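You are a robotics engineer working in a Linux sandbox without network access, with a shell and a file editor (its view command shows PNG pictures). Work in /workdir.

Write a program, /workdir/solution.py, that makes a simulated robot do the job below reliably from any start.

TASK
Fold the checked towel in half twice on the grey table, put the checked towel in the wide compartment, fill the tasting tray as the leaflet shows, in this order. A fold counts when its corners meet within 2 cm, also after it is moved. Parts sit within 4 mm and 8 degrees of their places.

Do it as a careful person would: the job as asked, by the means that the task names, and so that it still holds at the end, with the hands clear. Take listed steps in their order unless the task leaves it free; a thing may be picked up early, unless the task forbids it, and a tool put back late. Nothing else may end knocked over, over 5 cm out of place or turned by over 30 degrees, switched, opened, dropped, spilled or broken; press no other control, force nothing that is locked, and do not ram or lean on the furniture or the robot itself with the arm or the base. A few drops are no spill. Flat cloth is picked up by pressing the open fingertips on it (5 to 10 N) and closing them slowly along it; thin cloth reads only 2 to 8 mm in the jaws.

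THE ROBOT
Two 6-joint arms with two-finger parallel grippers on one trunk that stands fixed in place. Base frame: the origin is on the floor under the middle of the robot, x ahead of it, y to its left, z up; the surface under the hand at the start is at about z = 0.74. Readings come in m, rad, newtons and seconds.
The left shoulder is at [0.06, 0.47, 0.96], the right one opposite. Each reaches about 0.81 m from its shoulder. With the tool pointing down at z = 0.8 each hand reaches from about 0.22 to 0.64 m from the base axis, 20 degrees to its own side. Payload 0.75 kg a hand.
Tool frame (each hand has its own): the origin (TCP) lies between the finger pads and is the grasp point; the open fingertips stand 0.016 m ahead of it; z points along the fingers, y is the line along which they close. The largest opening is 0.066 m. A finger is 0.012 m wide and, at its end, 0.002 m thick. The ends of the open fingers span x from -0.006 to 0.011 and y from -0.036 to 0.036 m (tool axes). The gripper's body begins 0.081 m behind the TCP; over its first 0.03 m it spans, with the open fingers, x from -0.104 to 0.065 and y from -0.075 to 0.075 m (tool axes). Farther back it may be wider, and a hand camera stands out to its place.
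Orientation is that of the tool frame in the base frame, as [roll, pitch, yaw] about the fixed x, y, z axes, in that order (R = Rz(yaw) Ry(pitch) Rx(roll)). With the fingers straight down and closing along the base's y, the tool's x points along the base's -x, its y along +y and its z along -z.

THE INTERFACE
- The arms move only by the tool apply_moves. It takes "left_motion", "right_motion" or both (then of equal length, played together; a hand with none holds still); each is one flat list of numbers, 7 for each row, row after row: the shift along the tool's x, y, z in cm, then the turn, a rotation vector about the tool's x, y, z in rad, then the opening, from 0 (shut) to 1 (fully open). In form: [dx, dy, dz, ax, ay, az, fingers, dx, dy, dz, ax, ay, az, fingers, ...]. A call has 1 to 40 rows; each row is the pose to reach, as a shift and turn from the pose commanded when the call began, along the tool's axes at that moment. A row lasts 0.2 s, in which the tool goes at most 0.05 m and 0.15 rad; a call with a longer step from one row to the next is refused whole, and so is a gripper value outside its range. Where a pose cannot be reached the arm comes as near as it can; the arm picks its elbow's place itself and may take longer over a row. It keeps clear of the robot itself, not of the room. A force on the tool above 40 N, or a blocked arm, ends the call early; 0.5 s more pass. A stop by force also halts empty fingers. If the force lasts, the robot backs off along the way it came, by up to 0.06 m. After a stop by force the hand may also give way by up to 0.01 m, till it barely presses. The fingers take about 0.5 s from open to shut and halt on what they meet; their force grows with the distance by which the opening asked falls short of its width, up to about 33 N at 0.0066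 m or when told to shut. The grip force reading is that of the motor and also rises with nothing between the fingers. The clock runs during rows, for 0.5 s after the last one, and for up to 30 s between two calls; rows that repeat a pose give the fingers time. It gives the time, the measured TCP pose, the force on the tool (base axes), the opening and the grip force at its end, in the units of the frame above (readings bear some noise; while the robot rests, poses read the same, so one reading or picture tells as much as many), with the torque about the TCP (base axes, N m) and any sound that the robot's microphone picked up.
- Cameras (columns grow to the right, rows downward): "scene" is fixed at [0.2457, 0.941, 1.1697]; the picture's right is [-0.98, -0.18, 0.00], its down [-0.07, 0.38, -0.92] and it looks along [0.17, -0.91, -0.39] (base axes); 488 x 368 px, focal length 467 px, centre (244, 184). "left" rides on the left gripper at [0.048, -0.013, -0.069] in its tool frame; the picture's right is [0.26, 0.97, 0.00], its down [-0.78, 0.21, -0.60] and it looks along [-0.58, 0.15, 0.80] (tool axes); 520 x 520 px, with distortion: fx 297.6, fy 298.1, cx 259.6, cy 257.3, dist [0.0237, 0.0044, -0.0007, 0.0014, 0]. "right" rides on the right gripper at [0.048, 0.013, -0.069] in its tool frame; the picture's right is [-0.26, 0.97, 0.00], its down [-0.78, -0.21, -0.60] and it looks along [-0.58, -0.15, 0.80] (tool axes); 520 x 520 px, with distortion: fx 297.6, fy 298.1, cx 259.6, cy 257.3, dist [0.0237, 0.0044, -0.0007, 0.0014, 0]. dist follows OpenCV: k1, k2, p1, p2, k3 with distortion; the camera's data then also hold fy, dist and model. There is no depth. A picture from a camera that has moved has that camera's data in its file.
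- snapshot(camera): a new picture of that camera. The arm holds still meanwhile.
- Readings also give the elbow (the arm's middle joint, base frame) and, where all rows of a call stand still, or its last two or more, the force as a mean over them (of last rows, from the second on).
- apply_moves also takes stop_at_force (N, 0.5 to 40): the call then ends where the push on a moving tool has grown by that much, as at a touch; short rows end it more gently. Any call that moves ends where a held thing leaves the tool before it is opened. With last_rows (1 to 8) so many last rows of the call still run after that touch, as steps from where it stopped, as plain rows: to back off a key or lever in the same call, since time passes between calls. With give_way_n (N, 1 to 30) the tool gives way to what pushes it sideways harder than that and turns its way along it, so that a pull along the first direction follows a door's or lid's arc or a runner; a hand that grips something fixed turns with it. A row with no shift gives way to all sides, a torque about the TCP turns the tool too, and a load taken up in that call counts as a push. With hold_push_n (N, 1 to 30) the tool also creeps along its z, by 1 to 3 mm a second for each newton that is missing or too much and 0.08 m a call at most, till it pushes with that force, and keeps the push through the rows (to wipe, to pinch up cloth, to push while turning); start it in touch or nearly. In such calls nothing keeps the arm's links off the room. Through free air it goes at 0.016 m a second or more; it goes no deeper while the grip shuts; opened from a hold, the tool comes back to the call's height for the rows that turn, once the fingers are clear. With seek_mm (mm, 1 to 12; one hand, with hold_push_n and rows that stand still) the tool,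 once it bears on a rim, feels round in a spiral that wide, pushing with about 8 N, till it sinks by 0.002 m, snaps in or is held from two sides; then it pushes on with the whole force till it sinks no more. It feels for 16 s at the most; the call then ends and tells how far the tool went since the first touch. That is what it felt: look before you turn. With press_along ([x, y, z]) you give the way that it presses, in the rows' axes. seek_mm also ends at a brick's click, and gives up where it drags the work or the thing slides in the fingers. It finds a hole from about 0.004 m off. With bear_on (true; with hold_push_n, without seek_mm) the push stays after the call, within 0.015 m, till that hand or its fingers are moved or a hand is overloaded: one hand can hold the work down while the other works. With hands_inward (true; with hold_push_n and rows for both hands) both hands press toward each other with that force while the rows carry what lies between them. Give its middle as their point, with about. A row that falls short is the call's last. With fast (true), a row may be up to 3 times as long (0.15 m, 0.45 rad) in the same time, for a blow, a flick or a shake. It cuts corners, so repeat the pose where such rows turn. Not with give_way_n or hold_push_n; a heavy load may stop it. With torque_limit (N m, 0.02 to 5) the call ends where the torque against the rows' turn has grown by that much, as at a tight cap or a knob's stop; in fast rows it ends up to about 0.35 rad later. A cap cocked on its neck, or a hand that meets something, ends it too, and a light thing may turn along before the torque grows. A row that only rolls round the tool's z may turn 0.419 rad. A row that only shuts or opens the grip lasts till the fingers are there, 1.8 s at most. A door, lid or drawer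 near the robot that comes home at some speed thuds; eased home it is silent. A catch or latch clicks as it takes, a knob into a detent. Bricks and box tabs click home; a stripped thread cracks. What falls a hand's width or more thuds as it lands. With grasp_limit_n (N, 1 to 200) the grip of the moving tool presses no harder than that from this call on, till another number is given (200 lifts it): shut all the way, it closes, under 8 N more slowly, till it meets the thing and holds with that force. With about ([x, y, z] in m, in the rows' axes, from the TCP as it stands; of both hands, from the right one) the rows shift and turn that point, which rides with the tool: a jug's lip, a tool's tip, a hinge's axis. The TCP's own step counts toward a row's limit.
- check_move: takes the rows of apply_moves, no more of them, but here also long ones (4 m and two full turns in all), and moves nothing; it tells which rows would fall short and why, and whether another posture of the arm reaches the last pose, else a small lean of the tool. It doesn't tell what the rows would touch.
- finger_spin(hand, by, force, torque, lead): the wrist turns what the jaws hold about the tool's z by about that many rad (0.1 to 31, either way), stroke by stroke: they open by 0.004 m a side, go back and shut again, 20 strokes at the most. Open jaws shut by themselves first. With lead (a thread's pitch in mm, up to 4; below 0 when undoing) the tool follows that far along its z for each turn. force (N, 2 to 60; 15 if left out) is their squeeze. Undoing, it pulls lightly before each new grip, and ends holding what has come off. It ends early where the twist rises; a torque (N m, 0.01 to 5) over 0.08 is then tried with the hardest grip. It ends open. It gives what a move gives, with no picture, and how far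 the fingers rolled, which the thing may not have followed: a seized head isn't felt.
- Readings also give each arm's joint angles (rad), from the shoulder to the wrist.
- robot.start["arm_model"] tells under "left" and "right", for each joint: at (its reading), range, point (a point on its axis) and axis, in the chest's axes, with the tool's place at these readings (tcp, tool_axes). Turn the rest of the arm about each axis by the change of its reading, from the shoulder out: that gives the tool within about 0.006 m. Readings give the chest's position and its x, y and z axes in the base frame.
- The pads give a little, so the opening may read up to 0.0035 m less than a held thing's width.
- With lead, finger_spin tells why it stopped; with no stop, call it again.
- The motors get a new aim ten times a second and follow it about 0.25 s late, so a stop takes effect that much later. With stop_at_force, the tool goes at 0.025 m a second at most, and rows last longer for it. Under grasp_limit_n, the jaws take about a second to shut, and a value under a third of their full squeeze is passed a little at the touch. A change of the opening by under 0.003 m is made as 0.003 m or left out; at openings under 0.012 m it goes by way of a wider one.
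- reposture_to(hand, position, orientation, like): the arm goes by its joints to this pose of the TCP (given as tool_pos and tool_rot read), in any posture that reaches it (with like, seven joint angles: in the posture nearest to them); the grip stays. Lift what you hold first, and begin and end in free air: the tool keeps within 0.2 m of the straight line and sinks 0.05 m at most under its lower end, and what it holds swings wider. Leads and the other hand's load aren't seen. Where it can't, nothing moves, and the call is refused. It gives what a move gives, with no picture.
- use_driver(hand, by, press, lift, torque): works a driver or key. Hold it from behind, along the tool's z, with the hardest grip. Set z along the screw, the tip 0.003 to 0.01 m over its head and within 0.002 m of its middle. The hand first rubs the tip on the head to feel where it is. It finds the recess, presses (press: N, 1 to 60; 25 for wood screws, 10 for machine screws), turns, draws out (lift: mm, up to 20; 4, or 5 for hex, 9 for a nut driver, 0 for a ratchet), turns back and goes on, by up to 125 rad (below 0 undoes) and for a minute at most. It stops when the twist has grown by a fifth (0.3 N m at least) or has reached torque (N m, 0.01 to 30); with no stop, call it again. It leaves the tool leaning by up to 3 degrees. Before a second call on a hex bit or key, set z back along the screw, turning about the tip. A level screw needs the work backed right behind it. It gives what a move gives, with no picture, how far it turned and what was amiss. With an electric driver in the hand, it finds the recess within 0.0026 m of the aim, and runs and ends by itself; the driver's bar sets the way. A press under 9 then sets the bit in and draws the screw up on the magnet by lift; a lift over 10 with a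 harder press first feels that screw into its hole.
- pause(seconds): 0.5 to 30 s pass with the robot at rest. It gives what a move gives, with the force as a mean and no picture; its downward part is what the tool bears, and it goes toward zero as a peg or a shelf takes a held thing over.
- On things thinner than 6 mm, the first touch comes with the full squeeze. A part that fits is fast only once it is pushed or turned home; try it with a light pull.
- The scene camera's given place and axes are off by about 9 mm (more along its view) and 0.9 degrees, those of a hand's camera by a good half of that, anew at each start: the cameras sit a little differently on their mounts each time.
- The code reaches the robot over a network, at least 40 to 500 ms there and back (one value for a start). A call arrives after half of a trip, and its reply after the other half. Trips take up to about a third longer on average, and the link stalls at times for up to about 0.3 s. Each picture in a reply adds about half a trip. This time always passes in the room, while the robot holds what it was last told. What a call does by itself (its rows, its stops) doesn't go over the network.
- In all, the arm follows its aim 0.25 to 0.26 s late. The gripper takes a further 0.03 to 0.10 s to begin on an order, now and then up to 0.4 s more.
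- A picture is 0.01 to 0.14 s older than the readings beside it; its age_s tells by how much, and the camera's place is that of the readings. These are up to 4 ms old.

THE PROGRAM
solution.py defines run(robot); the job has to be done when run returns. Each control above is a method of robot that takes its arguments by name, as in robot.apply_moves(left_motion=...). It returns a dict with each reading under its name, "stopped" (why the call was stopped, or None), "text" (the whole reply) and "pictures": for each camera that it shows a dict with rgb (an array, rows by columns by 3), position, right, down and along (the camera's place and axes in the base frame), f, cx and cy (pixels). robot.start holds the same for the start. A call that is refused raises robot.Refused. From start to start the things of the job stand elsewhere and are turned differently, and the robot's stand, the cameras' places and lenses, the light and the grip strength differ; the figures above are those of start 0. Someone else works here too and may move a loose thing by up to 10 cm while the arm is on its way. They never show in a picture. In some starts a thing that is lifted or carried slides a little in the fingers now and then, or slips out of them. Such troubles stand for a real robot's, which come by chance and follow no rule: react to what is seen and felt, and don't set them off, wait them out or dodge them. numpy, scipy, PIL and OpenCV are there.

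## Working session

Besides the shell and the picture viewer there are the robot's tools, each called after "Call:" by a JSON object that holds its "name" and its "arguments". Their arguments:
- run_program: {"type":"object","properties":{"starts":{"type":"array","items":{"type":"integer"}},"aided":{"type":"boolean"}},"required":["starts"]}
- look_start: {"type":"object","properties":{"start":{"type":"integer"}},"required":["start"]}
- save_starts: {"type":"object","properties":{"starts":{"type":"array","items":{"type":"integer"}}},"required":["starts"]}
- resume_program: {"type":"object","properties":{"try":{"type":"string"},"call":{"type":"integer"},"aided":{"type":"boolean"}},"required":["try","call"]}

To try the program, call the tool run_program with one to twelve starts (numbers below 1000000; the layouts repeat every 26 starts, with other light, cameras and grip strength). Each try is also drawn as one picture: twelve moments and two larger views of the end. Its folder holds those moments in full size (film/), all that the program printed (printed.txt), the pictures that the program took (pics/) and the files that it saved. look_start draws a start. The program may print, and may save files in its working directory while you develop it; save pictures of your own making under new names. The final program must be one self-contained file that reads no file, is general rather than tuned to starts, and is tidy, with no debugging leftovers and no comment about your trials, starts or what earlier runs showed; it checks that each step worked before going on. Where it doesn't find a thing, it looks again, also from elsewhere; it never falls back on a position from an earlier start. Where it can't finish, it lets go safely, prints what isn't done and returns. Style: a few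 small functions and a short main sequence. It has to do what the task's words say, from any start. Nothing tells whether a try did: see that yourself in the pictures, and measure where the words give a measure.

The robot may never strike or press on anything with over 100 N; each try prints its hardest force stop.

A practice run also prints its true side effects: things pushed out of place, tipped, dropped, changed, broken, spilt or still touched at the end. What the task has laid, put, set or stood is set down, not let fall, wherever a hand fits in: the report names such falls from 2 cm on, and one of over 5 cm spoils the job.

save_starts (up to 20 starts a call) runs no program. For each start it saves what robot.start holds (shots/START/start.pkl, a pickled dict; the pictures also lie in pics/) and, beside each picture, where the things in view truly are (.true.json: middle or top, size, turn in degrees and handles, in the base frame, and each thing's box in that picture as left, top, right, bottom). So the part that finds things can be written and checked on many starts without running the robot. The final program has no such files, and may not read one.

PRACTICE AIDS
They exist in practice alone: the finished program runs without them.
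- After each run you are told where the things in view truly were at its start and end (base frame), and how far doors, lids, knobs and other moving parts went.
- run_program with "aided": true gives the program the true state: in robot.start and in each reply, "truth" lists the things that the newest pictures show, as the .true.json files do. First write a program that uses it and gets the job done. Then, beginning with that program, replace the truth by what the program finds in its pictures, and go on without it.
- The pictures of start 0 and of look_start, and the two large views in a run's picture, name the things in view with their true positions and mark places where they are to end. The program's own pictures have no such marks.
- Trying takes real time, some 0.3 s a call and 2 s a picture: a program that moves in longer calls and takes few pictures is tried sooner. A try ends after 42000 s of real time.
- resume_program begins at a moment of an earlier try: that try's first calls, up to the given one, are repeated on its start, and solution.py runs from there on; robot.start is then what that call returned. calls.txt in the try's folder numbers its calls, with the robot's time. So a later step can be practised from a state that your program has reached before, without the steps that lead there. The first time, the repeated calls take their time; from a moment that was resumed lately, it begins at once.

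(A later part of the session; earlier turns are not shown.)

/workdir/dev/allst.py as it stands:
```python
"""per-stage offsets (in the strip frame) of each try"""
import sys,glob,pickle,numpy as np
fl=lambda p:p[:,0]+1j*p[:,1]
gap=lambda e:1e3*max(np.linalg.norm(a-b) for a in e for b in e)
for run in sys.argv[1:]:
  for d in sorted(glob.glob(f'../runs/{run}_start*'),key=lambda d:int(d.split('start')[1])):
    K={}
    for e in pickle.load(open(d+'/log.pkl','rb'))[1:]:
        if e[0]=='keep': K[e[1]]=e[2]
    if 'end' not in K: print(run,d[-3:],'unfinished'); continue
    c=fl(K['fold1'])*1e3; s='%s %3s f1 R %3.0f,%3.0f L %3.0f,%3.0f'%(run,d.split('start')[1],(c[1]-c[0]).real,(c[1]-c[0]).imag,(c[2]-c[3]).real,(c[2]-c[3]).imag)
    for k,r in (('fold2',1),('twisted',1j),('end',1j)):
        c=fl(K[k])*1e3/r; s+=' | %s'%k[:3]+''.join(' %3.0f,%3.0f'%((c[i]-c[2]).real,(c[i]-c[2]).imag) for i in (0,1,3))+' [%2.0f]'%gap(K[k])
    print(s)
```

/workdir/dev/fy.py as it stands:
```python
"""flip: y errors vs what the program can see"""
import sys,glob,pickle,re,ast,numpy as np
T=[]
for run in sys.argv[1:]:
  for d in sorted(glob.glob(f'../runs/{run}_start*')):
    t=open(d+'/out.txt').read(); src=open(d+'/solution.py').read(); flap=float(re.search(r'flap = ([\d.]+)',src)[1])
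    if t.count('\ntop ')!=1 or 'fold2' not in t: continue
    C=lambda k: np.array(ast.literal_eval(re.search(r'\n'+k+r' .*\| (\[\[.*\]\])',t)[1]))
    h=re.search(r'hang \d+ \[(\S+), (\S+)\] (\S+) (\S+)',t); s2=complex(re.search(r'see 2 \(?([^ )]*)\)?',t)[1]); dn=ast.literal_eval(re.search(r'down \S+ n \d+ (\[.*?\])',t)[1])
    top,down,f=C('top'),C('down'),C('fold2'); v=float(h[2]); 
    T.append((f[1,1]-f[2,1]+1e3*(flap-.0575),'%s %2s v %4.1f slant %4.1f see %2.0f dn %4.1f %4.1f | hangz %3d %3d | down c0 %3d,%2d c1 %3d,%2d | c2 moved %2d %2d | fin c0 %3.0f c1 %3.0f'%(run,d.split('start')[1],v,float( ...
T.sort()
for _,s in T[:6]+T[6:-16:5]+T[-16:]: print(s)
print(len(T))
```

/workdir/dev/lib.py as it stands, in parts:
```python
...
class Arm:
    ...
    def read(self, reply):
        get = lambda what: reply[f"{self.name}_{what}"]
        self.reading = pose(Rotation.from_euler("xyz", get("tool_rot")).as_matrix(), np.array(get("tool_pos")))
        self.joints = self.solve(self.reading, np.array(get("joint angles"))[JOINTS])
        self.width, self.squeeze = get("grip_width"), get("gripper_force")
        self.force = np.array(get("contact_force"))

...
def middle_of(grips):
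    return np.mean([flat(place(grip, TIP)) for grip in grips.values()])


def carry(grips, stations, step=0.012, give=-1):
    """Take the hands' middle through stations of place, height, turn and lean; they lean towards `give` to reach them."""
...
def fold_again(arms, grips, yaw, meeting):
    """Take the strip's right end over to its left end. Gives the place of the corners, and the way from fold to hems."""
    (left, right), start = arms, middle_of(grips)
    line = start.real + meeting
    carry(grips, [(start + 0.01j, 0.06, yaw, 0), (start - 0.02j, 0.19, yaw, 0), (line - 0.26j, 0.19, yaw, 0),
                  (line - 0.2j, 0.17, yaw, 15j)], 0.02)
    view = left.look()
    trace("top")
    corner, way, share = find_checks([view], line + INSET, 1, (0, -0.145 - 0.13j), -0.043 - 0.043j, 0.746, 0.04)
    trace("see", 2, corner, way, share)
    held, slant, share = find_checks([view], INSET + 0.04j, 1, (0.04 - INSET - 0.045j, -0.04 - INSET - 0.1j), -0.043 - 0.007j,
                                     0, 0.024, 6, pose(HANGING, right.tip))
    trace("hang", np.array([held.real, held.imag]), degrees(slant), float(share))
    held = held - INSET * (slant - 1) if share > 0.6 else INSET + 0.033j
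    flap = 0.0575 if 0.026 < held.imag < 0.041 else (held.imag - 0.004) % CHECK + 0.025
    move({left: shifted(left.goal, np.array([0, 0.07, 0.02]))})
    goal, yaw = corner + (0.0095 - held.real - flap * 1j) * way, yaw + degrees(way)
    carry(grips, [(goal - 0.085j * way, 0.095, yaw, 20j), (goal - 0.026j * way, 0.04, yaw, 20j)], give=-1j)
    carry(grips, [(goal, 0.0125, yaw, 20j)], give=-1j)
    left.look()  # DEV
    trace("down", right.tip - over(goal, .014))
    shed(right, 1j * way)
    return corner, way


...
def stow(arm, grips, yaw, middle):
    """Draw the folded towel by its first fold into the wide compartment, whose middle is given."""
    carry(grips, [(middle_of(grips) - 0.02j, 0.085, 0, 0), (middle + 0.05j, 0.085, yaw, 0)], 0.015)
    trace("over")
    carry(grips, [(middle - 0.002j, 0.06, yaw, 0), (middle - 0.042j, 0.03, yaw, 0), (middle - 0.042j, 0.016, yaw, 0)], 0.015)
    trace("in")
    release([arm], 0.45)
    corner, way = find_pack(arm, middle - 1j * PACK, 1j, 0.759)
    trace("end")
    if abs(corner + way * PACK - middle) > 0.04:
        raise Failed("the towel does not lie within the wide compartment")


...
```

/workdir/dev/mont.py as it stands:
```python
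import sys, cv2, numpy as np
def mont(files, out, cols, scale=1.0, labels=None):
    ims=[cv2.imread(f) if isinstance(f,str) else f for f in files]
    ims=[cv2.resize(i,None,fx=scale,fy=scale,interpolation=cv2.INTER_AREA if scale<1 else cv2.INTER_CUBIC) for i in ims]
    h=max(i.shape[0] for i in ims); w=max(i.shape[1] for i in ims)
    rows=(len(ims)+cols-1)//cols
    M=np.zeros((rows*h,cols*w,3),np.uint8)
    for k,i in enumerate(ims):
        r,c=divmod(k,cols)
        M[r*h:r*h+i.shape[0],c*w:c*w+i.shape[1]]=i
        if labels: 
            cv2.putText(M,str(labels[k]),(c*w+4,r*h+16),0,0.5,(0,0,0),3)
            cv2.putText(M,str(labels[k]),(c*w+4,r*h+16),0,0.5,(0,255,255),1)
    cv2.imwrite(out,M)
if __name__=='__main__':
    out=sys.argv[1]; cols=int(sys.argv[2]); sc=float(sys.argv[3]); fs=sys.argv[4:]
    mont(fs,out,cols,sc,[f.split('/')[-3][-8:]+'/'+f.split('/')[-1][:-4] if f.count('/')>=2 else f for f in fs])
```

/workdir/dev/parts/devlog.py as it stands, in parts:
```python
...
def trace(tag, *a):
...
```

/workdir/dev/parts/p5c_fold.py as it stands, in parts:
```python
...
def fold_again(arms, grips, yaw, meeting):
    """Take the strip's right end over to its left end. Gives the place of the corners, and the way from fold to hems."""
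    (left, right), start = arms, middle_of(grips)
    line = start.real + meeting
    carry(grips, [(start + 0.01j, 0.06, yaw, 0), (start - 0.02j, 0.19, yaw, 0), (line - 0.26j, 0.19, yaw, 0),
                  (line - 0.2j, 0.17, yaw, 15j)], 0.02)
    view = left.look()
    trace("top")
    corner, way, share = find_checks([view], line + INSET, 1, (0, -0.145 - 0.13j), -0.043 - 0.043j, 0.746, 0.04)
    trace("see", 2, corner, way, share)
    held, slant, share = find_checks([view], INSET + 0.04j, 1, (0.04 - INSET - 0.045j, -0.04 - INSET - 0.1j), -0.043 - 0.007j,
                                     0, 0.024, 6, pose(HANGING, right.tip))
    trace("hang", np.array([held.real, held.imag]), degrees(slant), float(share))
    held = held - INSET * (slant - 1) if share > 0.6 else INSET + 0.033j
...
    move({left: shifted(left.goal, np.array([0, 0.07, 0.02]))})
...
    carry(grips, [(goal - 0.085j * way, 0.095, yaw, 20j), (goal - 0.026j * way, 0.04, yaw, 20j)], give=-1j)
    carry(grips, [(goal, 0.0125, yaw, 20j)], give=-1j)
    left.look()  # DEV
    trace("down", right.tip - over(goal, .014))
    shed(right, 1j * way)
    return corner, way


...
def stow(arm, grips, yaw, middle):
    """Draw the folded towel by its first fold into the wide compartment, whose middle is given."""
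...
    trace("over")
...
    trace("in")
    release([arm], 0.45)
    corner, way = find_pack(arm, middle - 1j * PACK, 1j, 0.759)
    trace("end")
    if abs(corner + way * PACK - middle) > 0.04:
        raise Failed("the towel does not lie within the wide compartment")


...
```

```bash
cd /workdir/dev && python3 sp2.py 043; python3 allst.py 043; python3 sh.py 043 | head -12 | cut -c1-8,29-200
```

```text
043  8 way  86 p 103 114 108 ov 54 45 55 59 d  -3, -8 w  8.4 7.6 |   6, -3   2,  0   1, -1 |   5, -3   2, -1  -0, -1 |   1, -1  -1, -1  -0, -1 S  2 (0.07,)
043  6 way  76 p 106 107  99 ov 58 49 55 57 d  -2, -6 w  6.6 3.8 |   4, -4  -0, -1  -2,  1 |   3, -3  -0, -0  -1, -0 |  -0, -2  -2, -0   0, -0 S  3 (0.07,)
043 12 way  87 p 104 112 103 ov 57 44 53 54 d  -4, -6 w  7.6 3.9 |   5, -2   3, -1   0,  1 |   4, -1   2,  0   2,  1 |   1,  0  -2,  0   1,  0 S  4 (0.07,)
043  1 way  87 p 105 114 108 ov 57 50 62 69 d  -5, -5 w  6.8 3.2 |   4, -1   3,  0  -0,  0 |   4, -0   3,  1  -1, -1 |   2, -1   3,  0  -1, -1 S  4 (0.07,)
043 17 way  88 p 106 114 109 ov 56 49 55 58 d -12, -5 w  9.7 4.0 |   3, -2   1, -0  -0, -1 |  -0,  0   2,  1  -0, -2 |  -3,  2  -0,  1  -1, -2 S  4 (0.07,)
043 23 way  88 p 104 107 101 ov 55 45 52 56 d  -7, -6 w  8.5 3.9 |   3, -2   1, -0  -0,  0 |  -1,  0  -1, -0   1, -1 |  -4,  2  -3,  1  -0, -1 S  5 (0.07,)
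043 15 way  91 p 104 110 102 ov 54 43 48 53 d  -7, -2 w  8.9 7.6 |   6, -1   3,  0   1, -0 |   5, -0   2,  0  -2, -0 |   3,  1   0,  0  -3, -0 S  6 (0.07,)
043 21 way  89 p 106 115 110 ov 59 54 59 64 d  -3, -9 w  7.6 5.0 |   5, -3   1, -0   1, -1 |   9, -0   1,  2   6,  1 |   6, -2  -1, -0   6,  1 S  7 (0.07,)
043  9 way  89 p 106 114 108 ov 58 52 60 66 d  -4, -7 w  3.7 3.4 |   1, -5   1, -0  -0,  0 |  -2, -6  -3, -3  -0, -1 |  -6, -4  -6, -2   1, -2 S  7 (0.07,)
043 11 way  88 p 106 118 111 ov 60 53 61 61 d  -3, -6 w  6.7 3.8 |   6,  1   4,  2  -1,  1 |   3,  1   2,  2  -5,  1 |  -0,  2  -1,  2  -8,  1 S  8 (0.07,)
043 19 way  80 p 102 106 102 ov 58 47 57 62 d  -4, -5 w  6.2 4.3 |   6, -7   1, -3  -1,  1 |   2, -5  -3,  0   0, -0 |   1, -4  -5,  1   3, -1 S  9 (0.07,)
043  2 way  89 p 104 122 115 ov 60 54 64 63 d  -0, -5 w  6.2 4.8 |   6, -0   3,  6  -0,  1 |  -8,  2  -9, 10   3, -1 | -10,  3 -12, 10   2, -2 S 19 (0.07,)
043   1 f1 R   7,  4 L   6,  6 | fol   5,-10  12, -7  -7, -5 [19] | twi   5, -9  12, -7  -7, -5 [19] | end   8,-10  15, -6  -8, -6 [23]
043   2 f1 R   7,  6 L   0,  7 | fol   3,-18  10,-25   0, -6 [28] | twi   4,-18  10,-22   1, -7 [24] | end  -6,-15  -2,-12   3, -9 [18]
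043   6 f1 R   6,  7 L   2,  7 | fol   0, -6   8, -6  -2, -7 [10] | twi  -3,  0   5, -6  -4, -7 [10] | end  -3, -3   4, -5  -2, -8 [ 8]
043   8 f1 R  10,  6 L   3,  7 | fol   1,-14  11,-12  -3, -7 [16] | twi   0,-11   9,-12  -4, -6 [15] | end   2,-12   9,-12  -4, -7 [15]
043   9 f1 R   7,  6 L   6,  6 | fol   3, -9   9, -7  -5, -6 [14] | twi   2, -8   8, -7  -6, -5 [14] | end  -4,-12   2, -9  -5, -7 [14]
043  11 f1 R   8,  7 L   1,  7 | fol   0,-12   7, -8  -2, -7 [12] | twi   0,-12   7, -8  -1, -7 [12] | end   0,-10   6, -6  -9, -6 [15]
043  12 f1 R  13, 11 L   0,  8 | fol  -3,-10  10, -8  -1, -8 [14] | twi  -4, -8   9, -8  -1, -9 [13] | end  -3, -8   7, -7   1, -9 [10]
043  15 f1 R  11,  9 L   5,  9 | fol  -6, -6   5, -3  -5, -9 [12] | twi  -6, -6   5, -2  -5, -8 [12] | end  -3, -5   5, -2  -8, -8 [15]
043  17 f1 R   9,  7 L   3,  4 | fol   0, -9   7, -7  -3, -5 [10] | twi  -1, -8   6, -7  -3, -5 [ 9] | end  -4, -6   6, -6  -4, -7 [10]
043  19 f1 R   7,  5 L   3,  5 | fol   1, -7  12,-11  -3, -5 [16] | twi  -1, -4   8,-12  -5, -4 [15] | end   1, -8   5, -9  -1, -6 [10]
043  21 f1 R   9,  5 L   5,  6 | fol   0,-11   5, -5  -5, -6 [11] | twi   0, -9   5, -4  -5, -5 [10] | end   6,-11   4, -4   1, -4 [13]
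043  23 f1 R   9,  7 L   4,  7 | fol  -2, -4   7, -1  -4, -6 [12] | twi  -3, -3   7,  0  -4, -6 [13] | end  -7, -1   4,  1  -4, -7 [12]
043  6 p5 | down 15.3 end rear  9.7 front 17.2 | rel shut  8.2 | Fz   0.8 Fy -14.5 tilt  0.0 x 0.45| moved   1 c0  -6 c1  -6 top 6
043 23 p1 | down 13.9 end rear 10.8 front 13.2 | rel shut  9.7 | Fz   1.4 Fy -11.9 tilt  0.2 x 0.34| moved   0 c0  -4 c1  -1 top 6
043  8 p9 | down 13.6 end rear 11.1 front 13.6 | rel shut 10.3 | Fz   1.7 Fy -10.8 tilt  0.2 x 0.35| moved   0 c0 -14 c1 -12 top 6
043 17 p7 | down 14.5 end rear 11.2 front 13.8 | rel shut 10.5 | Fz   2.5 Fy -12.1 tilt -0.1 x 0.40| moved   0 c0  -9 c1  -7 top 6
043 12 p4 | down 15.0 end rear 11.9 front 14.5 | rel shut 10.5 | Fz   1.9 Fy -10.4 tilt  0.1 x 0.35| moved   5 c0 -10 c1  -8 top 7
043 19 p3 | down 15.0 end rear 12.0 front 18.6 | rel shut 10.6 | Fz  -4.4 Fy  17.4 tilt -0.1 x 0.44| moved   6 c0  -7 c1 -11 top 6
043 21 p3 | down 15.9 end rear 12.1 front 14.5 | rel shut  9.8 | Fz   2.4 Fy -11.6 tilt -0.2 x 0.40| moved   5 c0 -11 c1  -5 top 6
043  1 p3 | down 16.8 end rear 12.3 front 14.8 | rel shut  9.9 | Fz   1.8 Fy -12.2 tilt -0.0 x 0.35| moved   1 c0 -10 c1  -7 top 7
043  2 p8 | down 15.1 end rear 12.5 front 15.0 | rel shut 10.7 | Fz   2.9 Fy -11.4 tilt -0.1 x 0.34| moved   0 c0 -18 c1 -25 top 8
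043  9 p4 | down 16.1 end rear 13.6 front 15.9 | rel shut 10.2 | Fz   3.3 Fy -13.6 tilt -0.4 x 0.40| moved   1 c0  -9 c1  -7 top 5
043 15 p8 | down 16.7 end rear 13.8 front 16.1 | rel shut 11.0 | Fz   2.1 Fy -11.8 tilt  0.2 x 0.34| moved   5 c0  -6 c1  -3 top 6
043 11 p4 | down 15.9 end rear 14.2 front 16.6 | rel shut 10.7 | Fz   2.9 Fy -11.5 tilt -0.1 x 0.35| moved   0 c0 -12 c1  -8 top 6
```

```bash
cd /workdir/dev && python3 - <<'E'
p='parts/p5c_fold.py'; s=open(p).read()
old=s[s.index("    carry(grips, [(middle_of(grips) - 0.02j, 0.085"):s.index('    trace("in")')]
new='''    carry(grips, [(middle_of(grips) - 0.02j, 0.07, 0, 0), (middle + 0.15j, 0.07, 0.7 * yaw, 0), (middle + 0.05j, 0.078, yaw, 0)], 0.015)
    trace("over")
    carry(grips, [(middle, 0.06, yaw, 0), (middle - 0.04j, 0.03, yaw, 0), (middle - 0.04j, 0.016, yaw, 0)], 0.015)
'''
s=s.replace(old,new).replace("flap = 0.0575 if","flap = 0.055 if").replace("corner + (0.0095 - held.real","corner + (0.008 - held.real")
open(p,'w').write(s)
E
grep -n "flap\|0.07, 0" parts/p5c_fold.py; python3 fl.py 043; python3 fy.py 043 | head -3; python3 sp.py 043 | grep " 21 "; cd ../runs; python3 ../dev/mont.py ../dev/m.png 4 0.75 $(ls 043_start2/pics/*left.png 043_start2/pics/*right.png | sort | sed -n '17,20p') $(ls 037_start9/pics/*left.png 037_start9/pics/*right.png | sort | sed -n '17,20p')
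```

```text
97:    flap = 0.055 if 0.026 < held.imag < 0.041 else (held.imag - 0.004) % CHECK + 0.025
98:    move({left: shifted(left.goal, np.array([0, 0.07, 0.02]))})
99:    goal, yaw = corner + (0.008 - held.real - flap * 1j) * way, yaw + degrees(way)
152:    carry(grips, [(middle_of(grips) - 0.02j, 0.07, 0, 0), (middle + 0.15j, 0.07, 0.7 * yaw, 0), (middle + 0.05j, 0.078, yaw, 0)], 0.015)
 043 12 10N ov 51.0 62.0 in 81.5 68.5 | Fz  8.7 13.1 rise 0.8 d   5  -6 w 4.6 4.1 v 34 [ 14] -3,-10 10,-8 -1,-8 
 043 15 10N ov 50.0 59.3 in 80.1 69.4 | Fz 11.6 15.9 rise 0.5 d   4  -8 w 6.9 4.0 v 34 [ 12] -6,-6 5,-3 -5,-9 
 043 17 10N ov 48.4 55.7 in 79.7 71.0 | Fz  9.7 13.9 rise 0.1 d   4  -7 w 4.6 4.4 v 34 [ 10] 0,-9 7,-6 -3,-4 
 043  8 10N ov 50.1 56.5 in 81.6 71.8 | Fz 11.0  8.8 rise 0.7 d   5  -5 w 4.6 4.6 v 34 [ 16] 1,-14 11,-12 -3,-7 
 043  6 10N ov 49.5 56.7 in 78.2 72.5 | Fz 11.7 16.7 rise 0.6 d   6  -9 w 6.2 4.5 v 34 [ 10] 0,-6 8,-6 -2,-6 
 043 23 10N ov 48.9 56.4 in 81.4 72.8 | Fz  8.2 15.0 rise 0.8 d   2  -6 w 6.4 4.6 v 32 [ 12] -2,-4 7,-1 -4,-6 
 043  9 10N ov 49.1 55.4 in 81.2 74.4 | Fz 12.4 14.0 rise 0.6 d   7  -9 w 6.1 4.4 v 30 [ 14] 3,-9 9,-7 -5,-6 
 043 11 10N ov 47.4 54.7 in 83.2 75.5 | Fz 11.4 16.4 rise 0.7 d   5  -6 w 5.1 4.8 v 32 [ 12] 0,-12 7,-8 -2,-7 
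 043 21 10N ov 49.0 54.3 in 85.3 76.4 | Fz 13.6  1.2 rise 1.0 d   4 -23 w 8.1 4.8 v 32 [ 11] 0,-11 5,-5 -4,-6 stop
 043 19 10N ov 50.7 55.9 in 84.2 77.4 | Fz 11.3  7.0 rise 1.0 d   5  -2 w 4.3 4.1 v 34 [ 16] 1,-6 12,-11 -3,-5 
 043  2 10N ov 49.5 55.8 in 84.3 77.5 | Fz  6.7  5.6 rise 0.8 d   1  -0 w 4.5 4.3 v 32 [ 28] 3,-18 10,-25 0,-6 
 043  1 10N ov 50.0 54.3 in 85.7 78.9 | Fz  9.7  8.9 rise 0.9 d   2   2 w 4.3 4.3 v 30 [ 19] 5,-9 12,-6 -7,-4 
043  2 v 32.5 slant -1.0 see -0 dn  0.8  1.3 | hangz  -4  -6 | down c0 -102,24 c1 -84,37 | c2 moved  0  0 | fin c0 -18 c1 -25
043  8 v 34.5 slant -1.0 see  2 dn  1.0 -0.2 | hangz  -1  -2 | down c0 -87,11 c1 -87,14 | c2 moved  1  0 | fin c0 -14 c1 -12
043 19 v 34.5 slant -1.0 see  2 dn  0.0  1.1 | hangz  -3  -5 | down c0 -97,17 c1 -92,29 | c2 moved  1  6 | fin c0  -7 c1 -11
s(0.07,)           043 21 ov 62 54 | rise  2.1 Fz 12 10 dy  -3 | w  7.6  4.6  5.0 sq 15 | hem  93  91  98| c0   2,  6 c1   0, -1 c3  -1,  6 S  7 [10>13] 
```

View /workdir/dev/m.png

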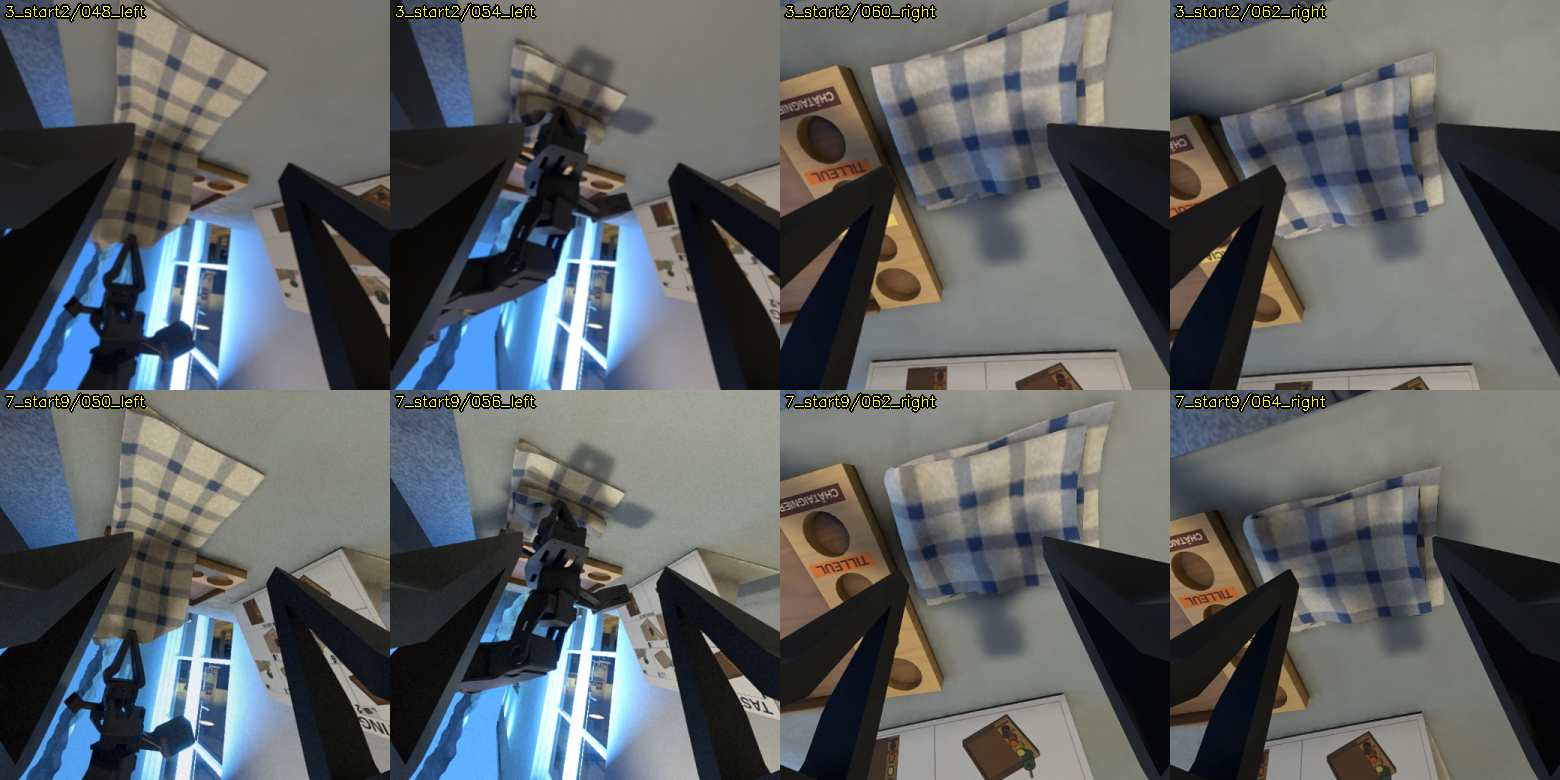

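```bash
cd /workdir/dev && ls && cat mkfinal.py
```

```text
allst.py
ba_finger.pkl
ba_finger.py
ba_tray.pkl
ba_tray.py
bias23.py
budget.py
build.sh
cal1.py
cal2.py
cal3.py
cal4.py
cal5.py
calall.py
calls.py
chk21.py
col0.py
col1.py
col2.py
dbg20.py
dbg21.py
dry10.py
dry11.py
dry12.py
dry14.py
dry21.py
dry22.py
dry24.py
dry25.py
dry31.py
dry7.py
dry9.py
edge0.py
f1.py
fake.py
final_033.py
final_039.py
final_next.py
fits.py
fl.py
fr.py
fr2.py
fric.pkl
fric.py
fric2.py
fric3.py
fric4.py
fric5.py
ft.py
ft2.py
ft3.npy
ft3.py
full1.py
fy.py
g1.py
gaps.py
geo.py
handshape.py
insp.py
insp2.py
insp3.py
kin0.py
lastpics.py
lat0.py
lat1.py
lat2.py
lat3.py
lib.py
lid23.py
loc0.py
m.png
meet0.py
meet1.py
mkfinal.py
mkid.py
mkstate.py
mkviews.py
mont.py
opt.py
p5b_cloth_032.bak
p5c_fold_032.bak
parts
pk0.py
pk1.py
pk2.py
prof0.py
reach7.py
rep.sh
rep2.py
replay.py
retrypics.py
roll.py
sett.py
sh.py
show.py
sim
sp.py
sp2.py
st.py
stages.py
stale.py
stale2.py
tagpics.py
tb0.py
tb1.py
toppics.py
tr.py
tray0.py
truth.py
views.pkl
vis0.py
vw.py
zoomparts.py
import glob, re, ast, sys
src = ''.join(open(f).read() for f in sorted(glob.glob('/workdir/dev/parts/p[0-9]*.py')))
lines = [l for l in src.split('\n') if not l.rstrip().endswith('# DEV') and not re.match(r'\s*trace\(', l)]
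out = '\n'.join(lines)
assert 'trace' not in out and 'DEV' not in out
tree = ast.parse(out)
names = [n.id for n in ast.walk(tree) if isinstance(n, ast.Name) and isinstance(n.ctx, ast.Load)] + [n.attr for n in ast.walk(tree) if isinstance(n, ast.Attribute)]
for n in ast.walk(tree):
    if isinstance(n, (ast.FunctionDef, ast.ClassDef)) and n.name not in names and n.name not in ('run', '__init__'): print('unused', n.name)
    if isinstance(n, ast.FunctionDef):
        loads = {m.id for m in ast.walk(n) if isinstance(m, ast.Name) and isinstance(m.ctx, ast.Load)}
        stores = {m.id for m in ast.walk(n) if isinstance(m, ast.Name) and isinstance(m.ctx, ast.Store)} | {a.arg for a in n.args.args} | {m.name for m in ast.walk(n) if isinstance(m, ast.ExceptHandler) and m.name}
        if stores - loads - {'_', 'self'}: print('unused in', n.name, stores - loads - {'_', 'self'})
for n in tree.body:
    if isinstance(n, ast.Assign):
        for m in ast.walk(n.targets[0]):
            if isinstance(m, ast.Name) and m.id not in names: print('unused', m.id)
open(sys.argv[1] if len(sys.argv) > 1 else '/workdir/solution.py', 'w').write(out)
print(len(lines), 'lines; longest', max(map(len, lines)))
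```

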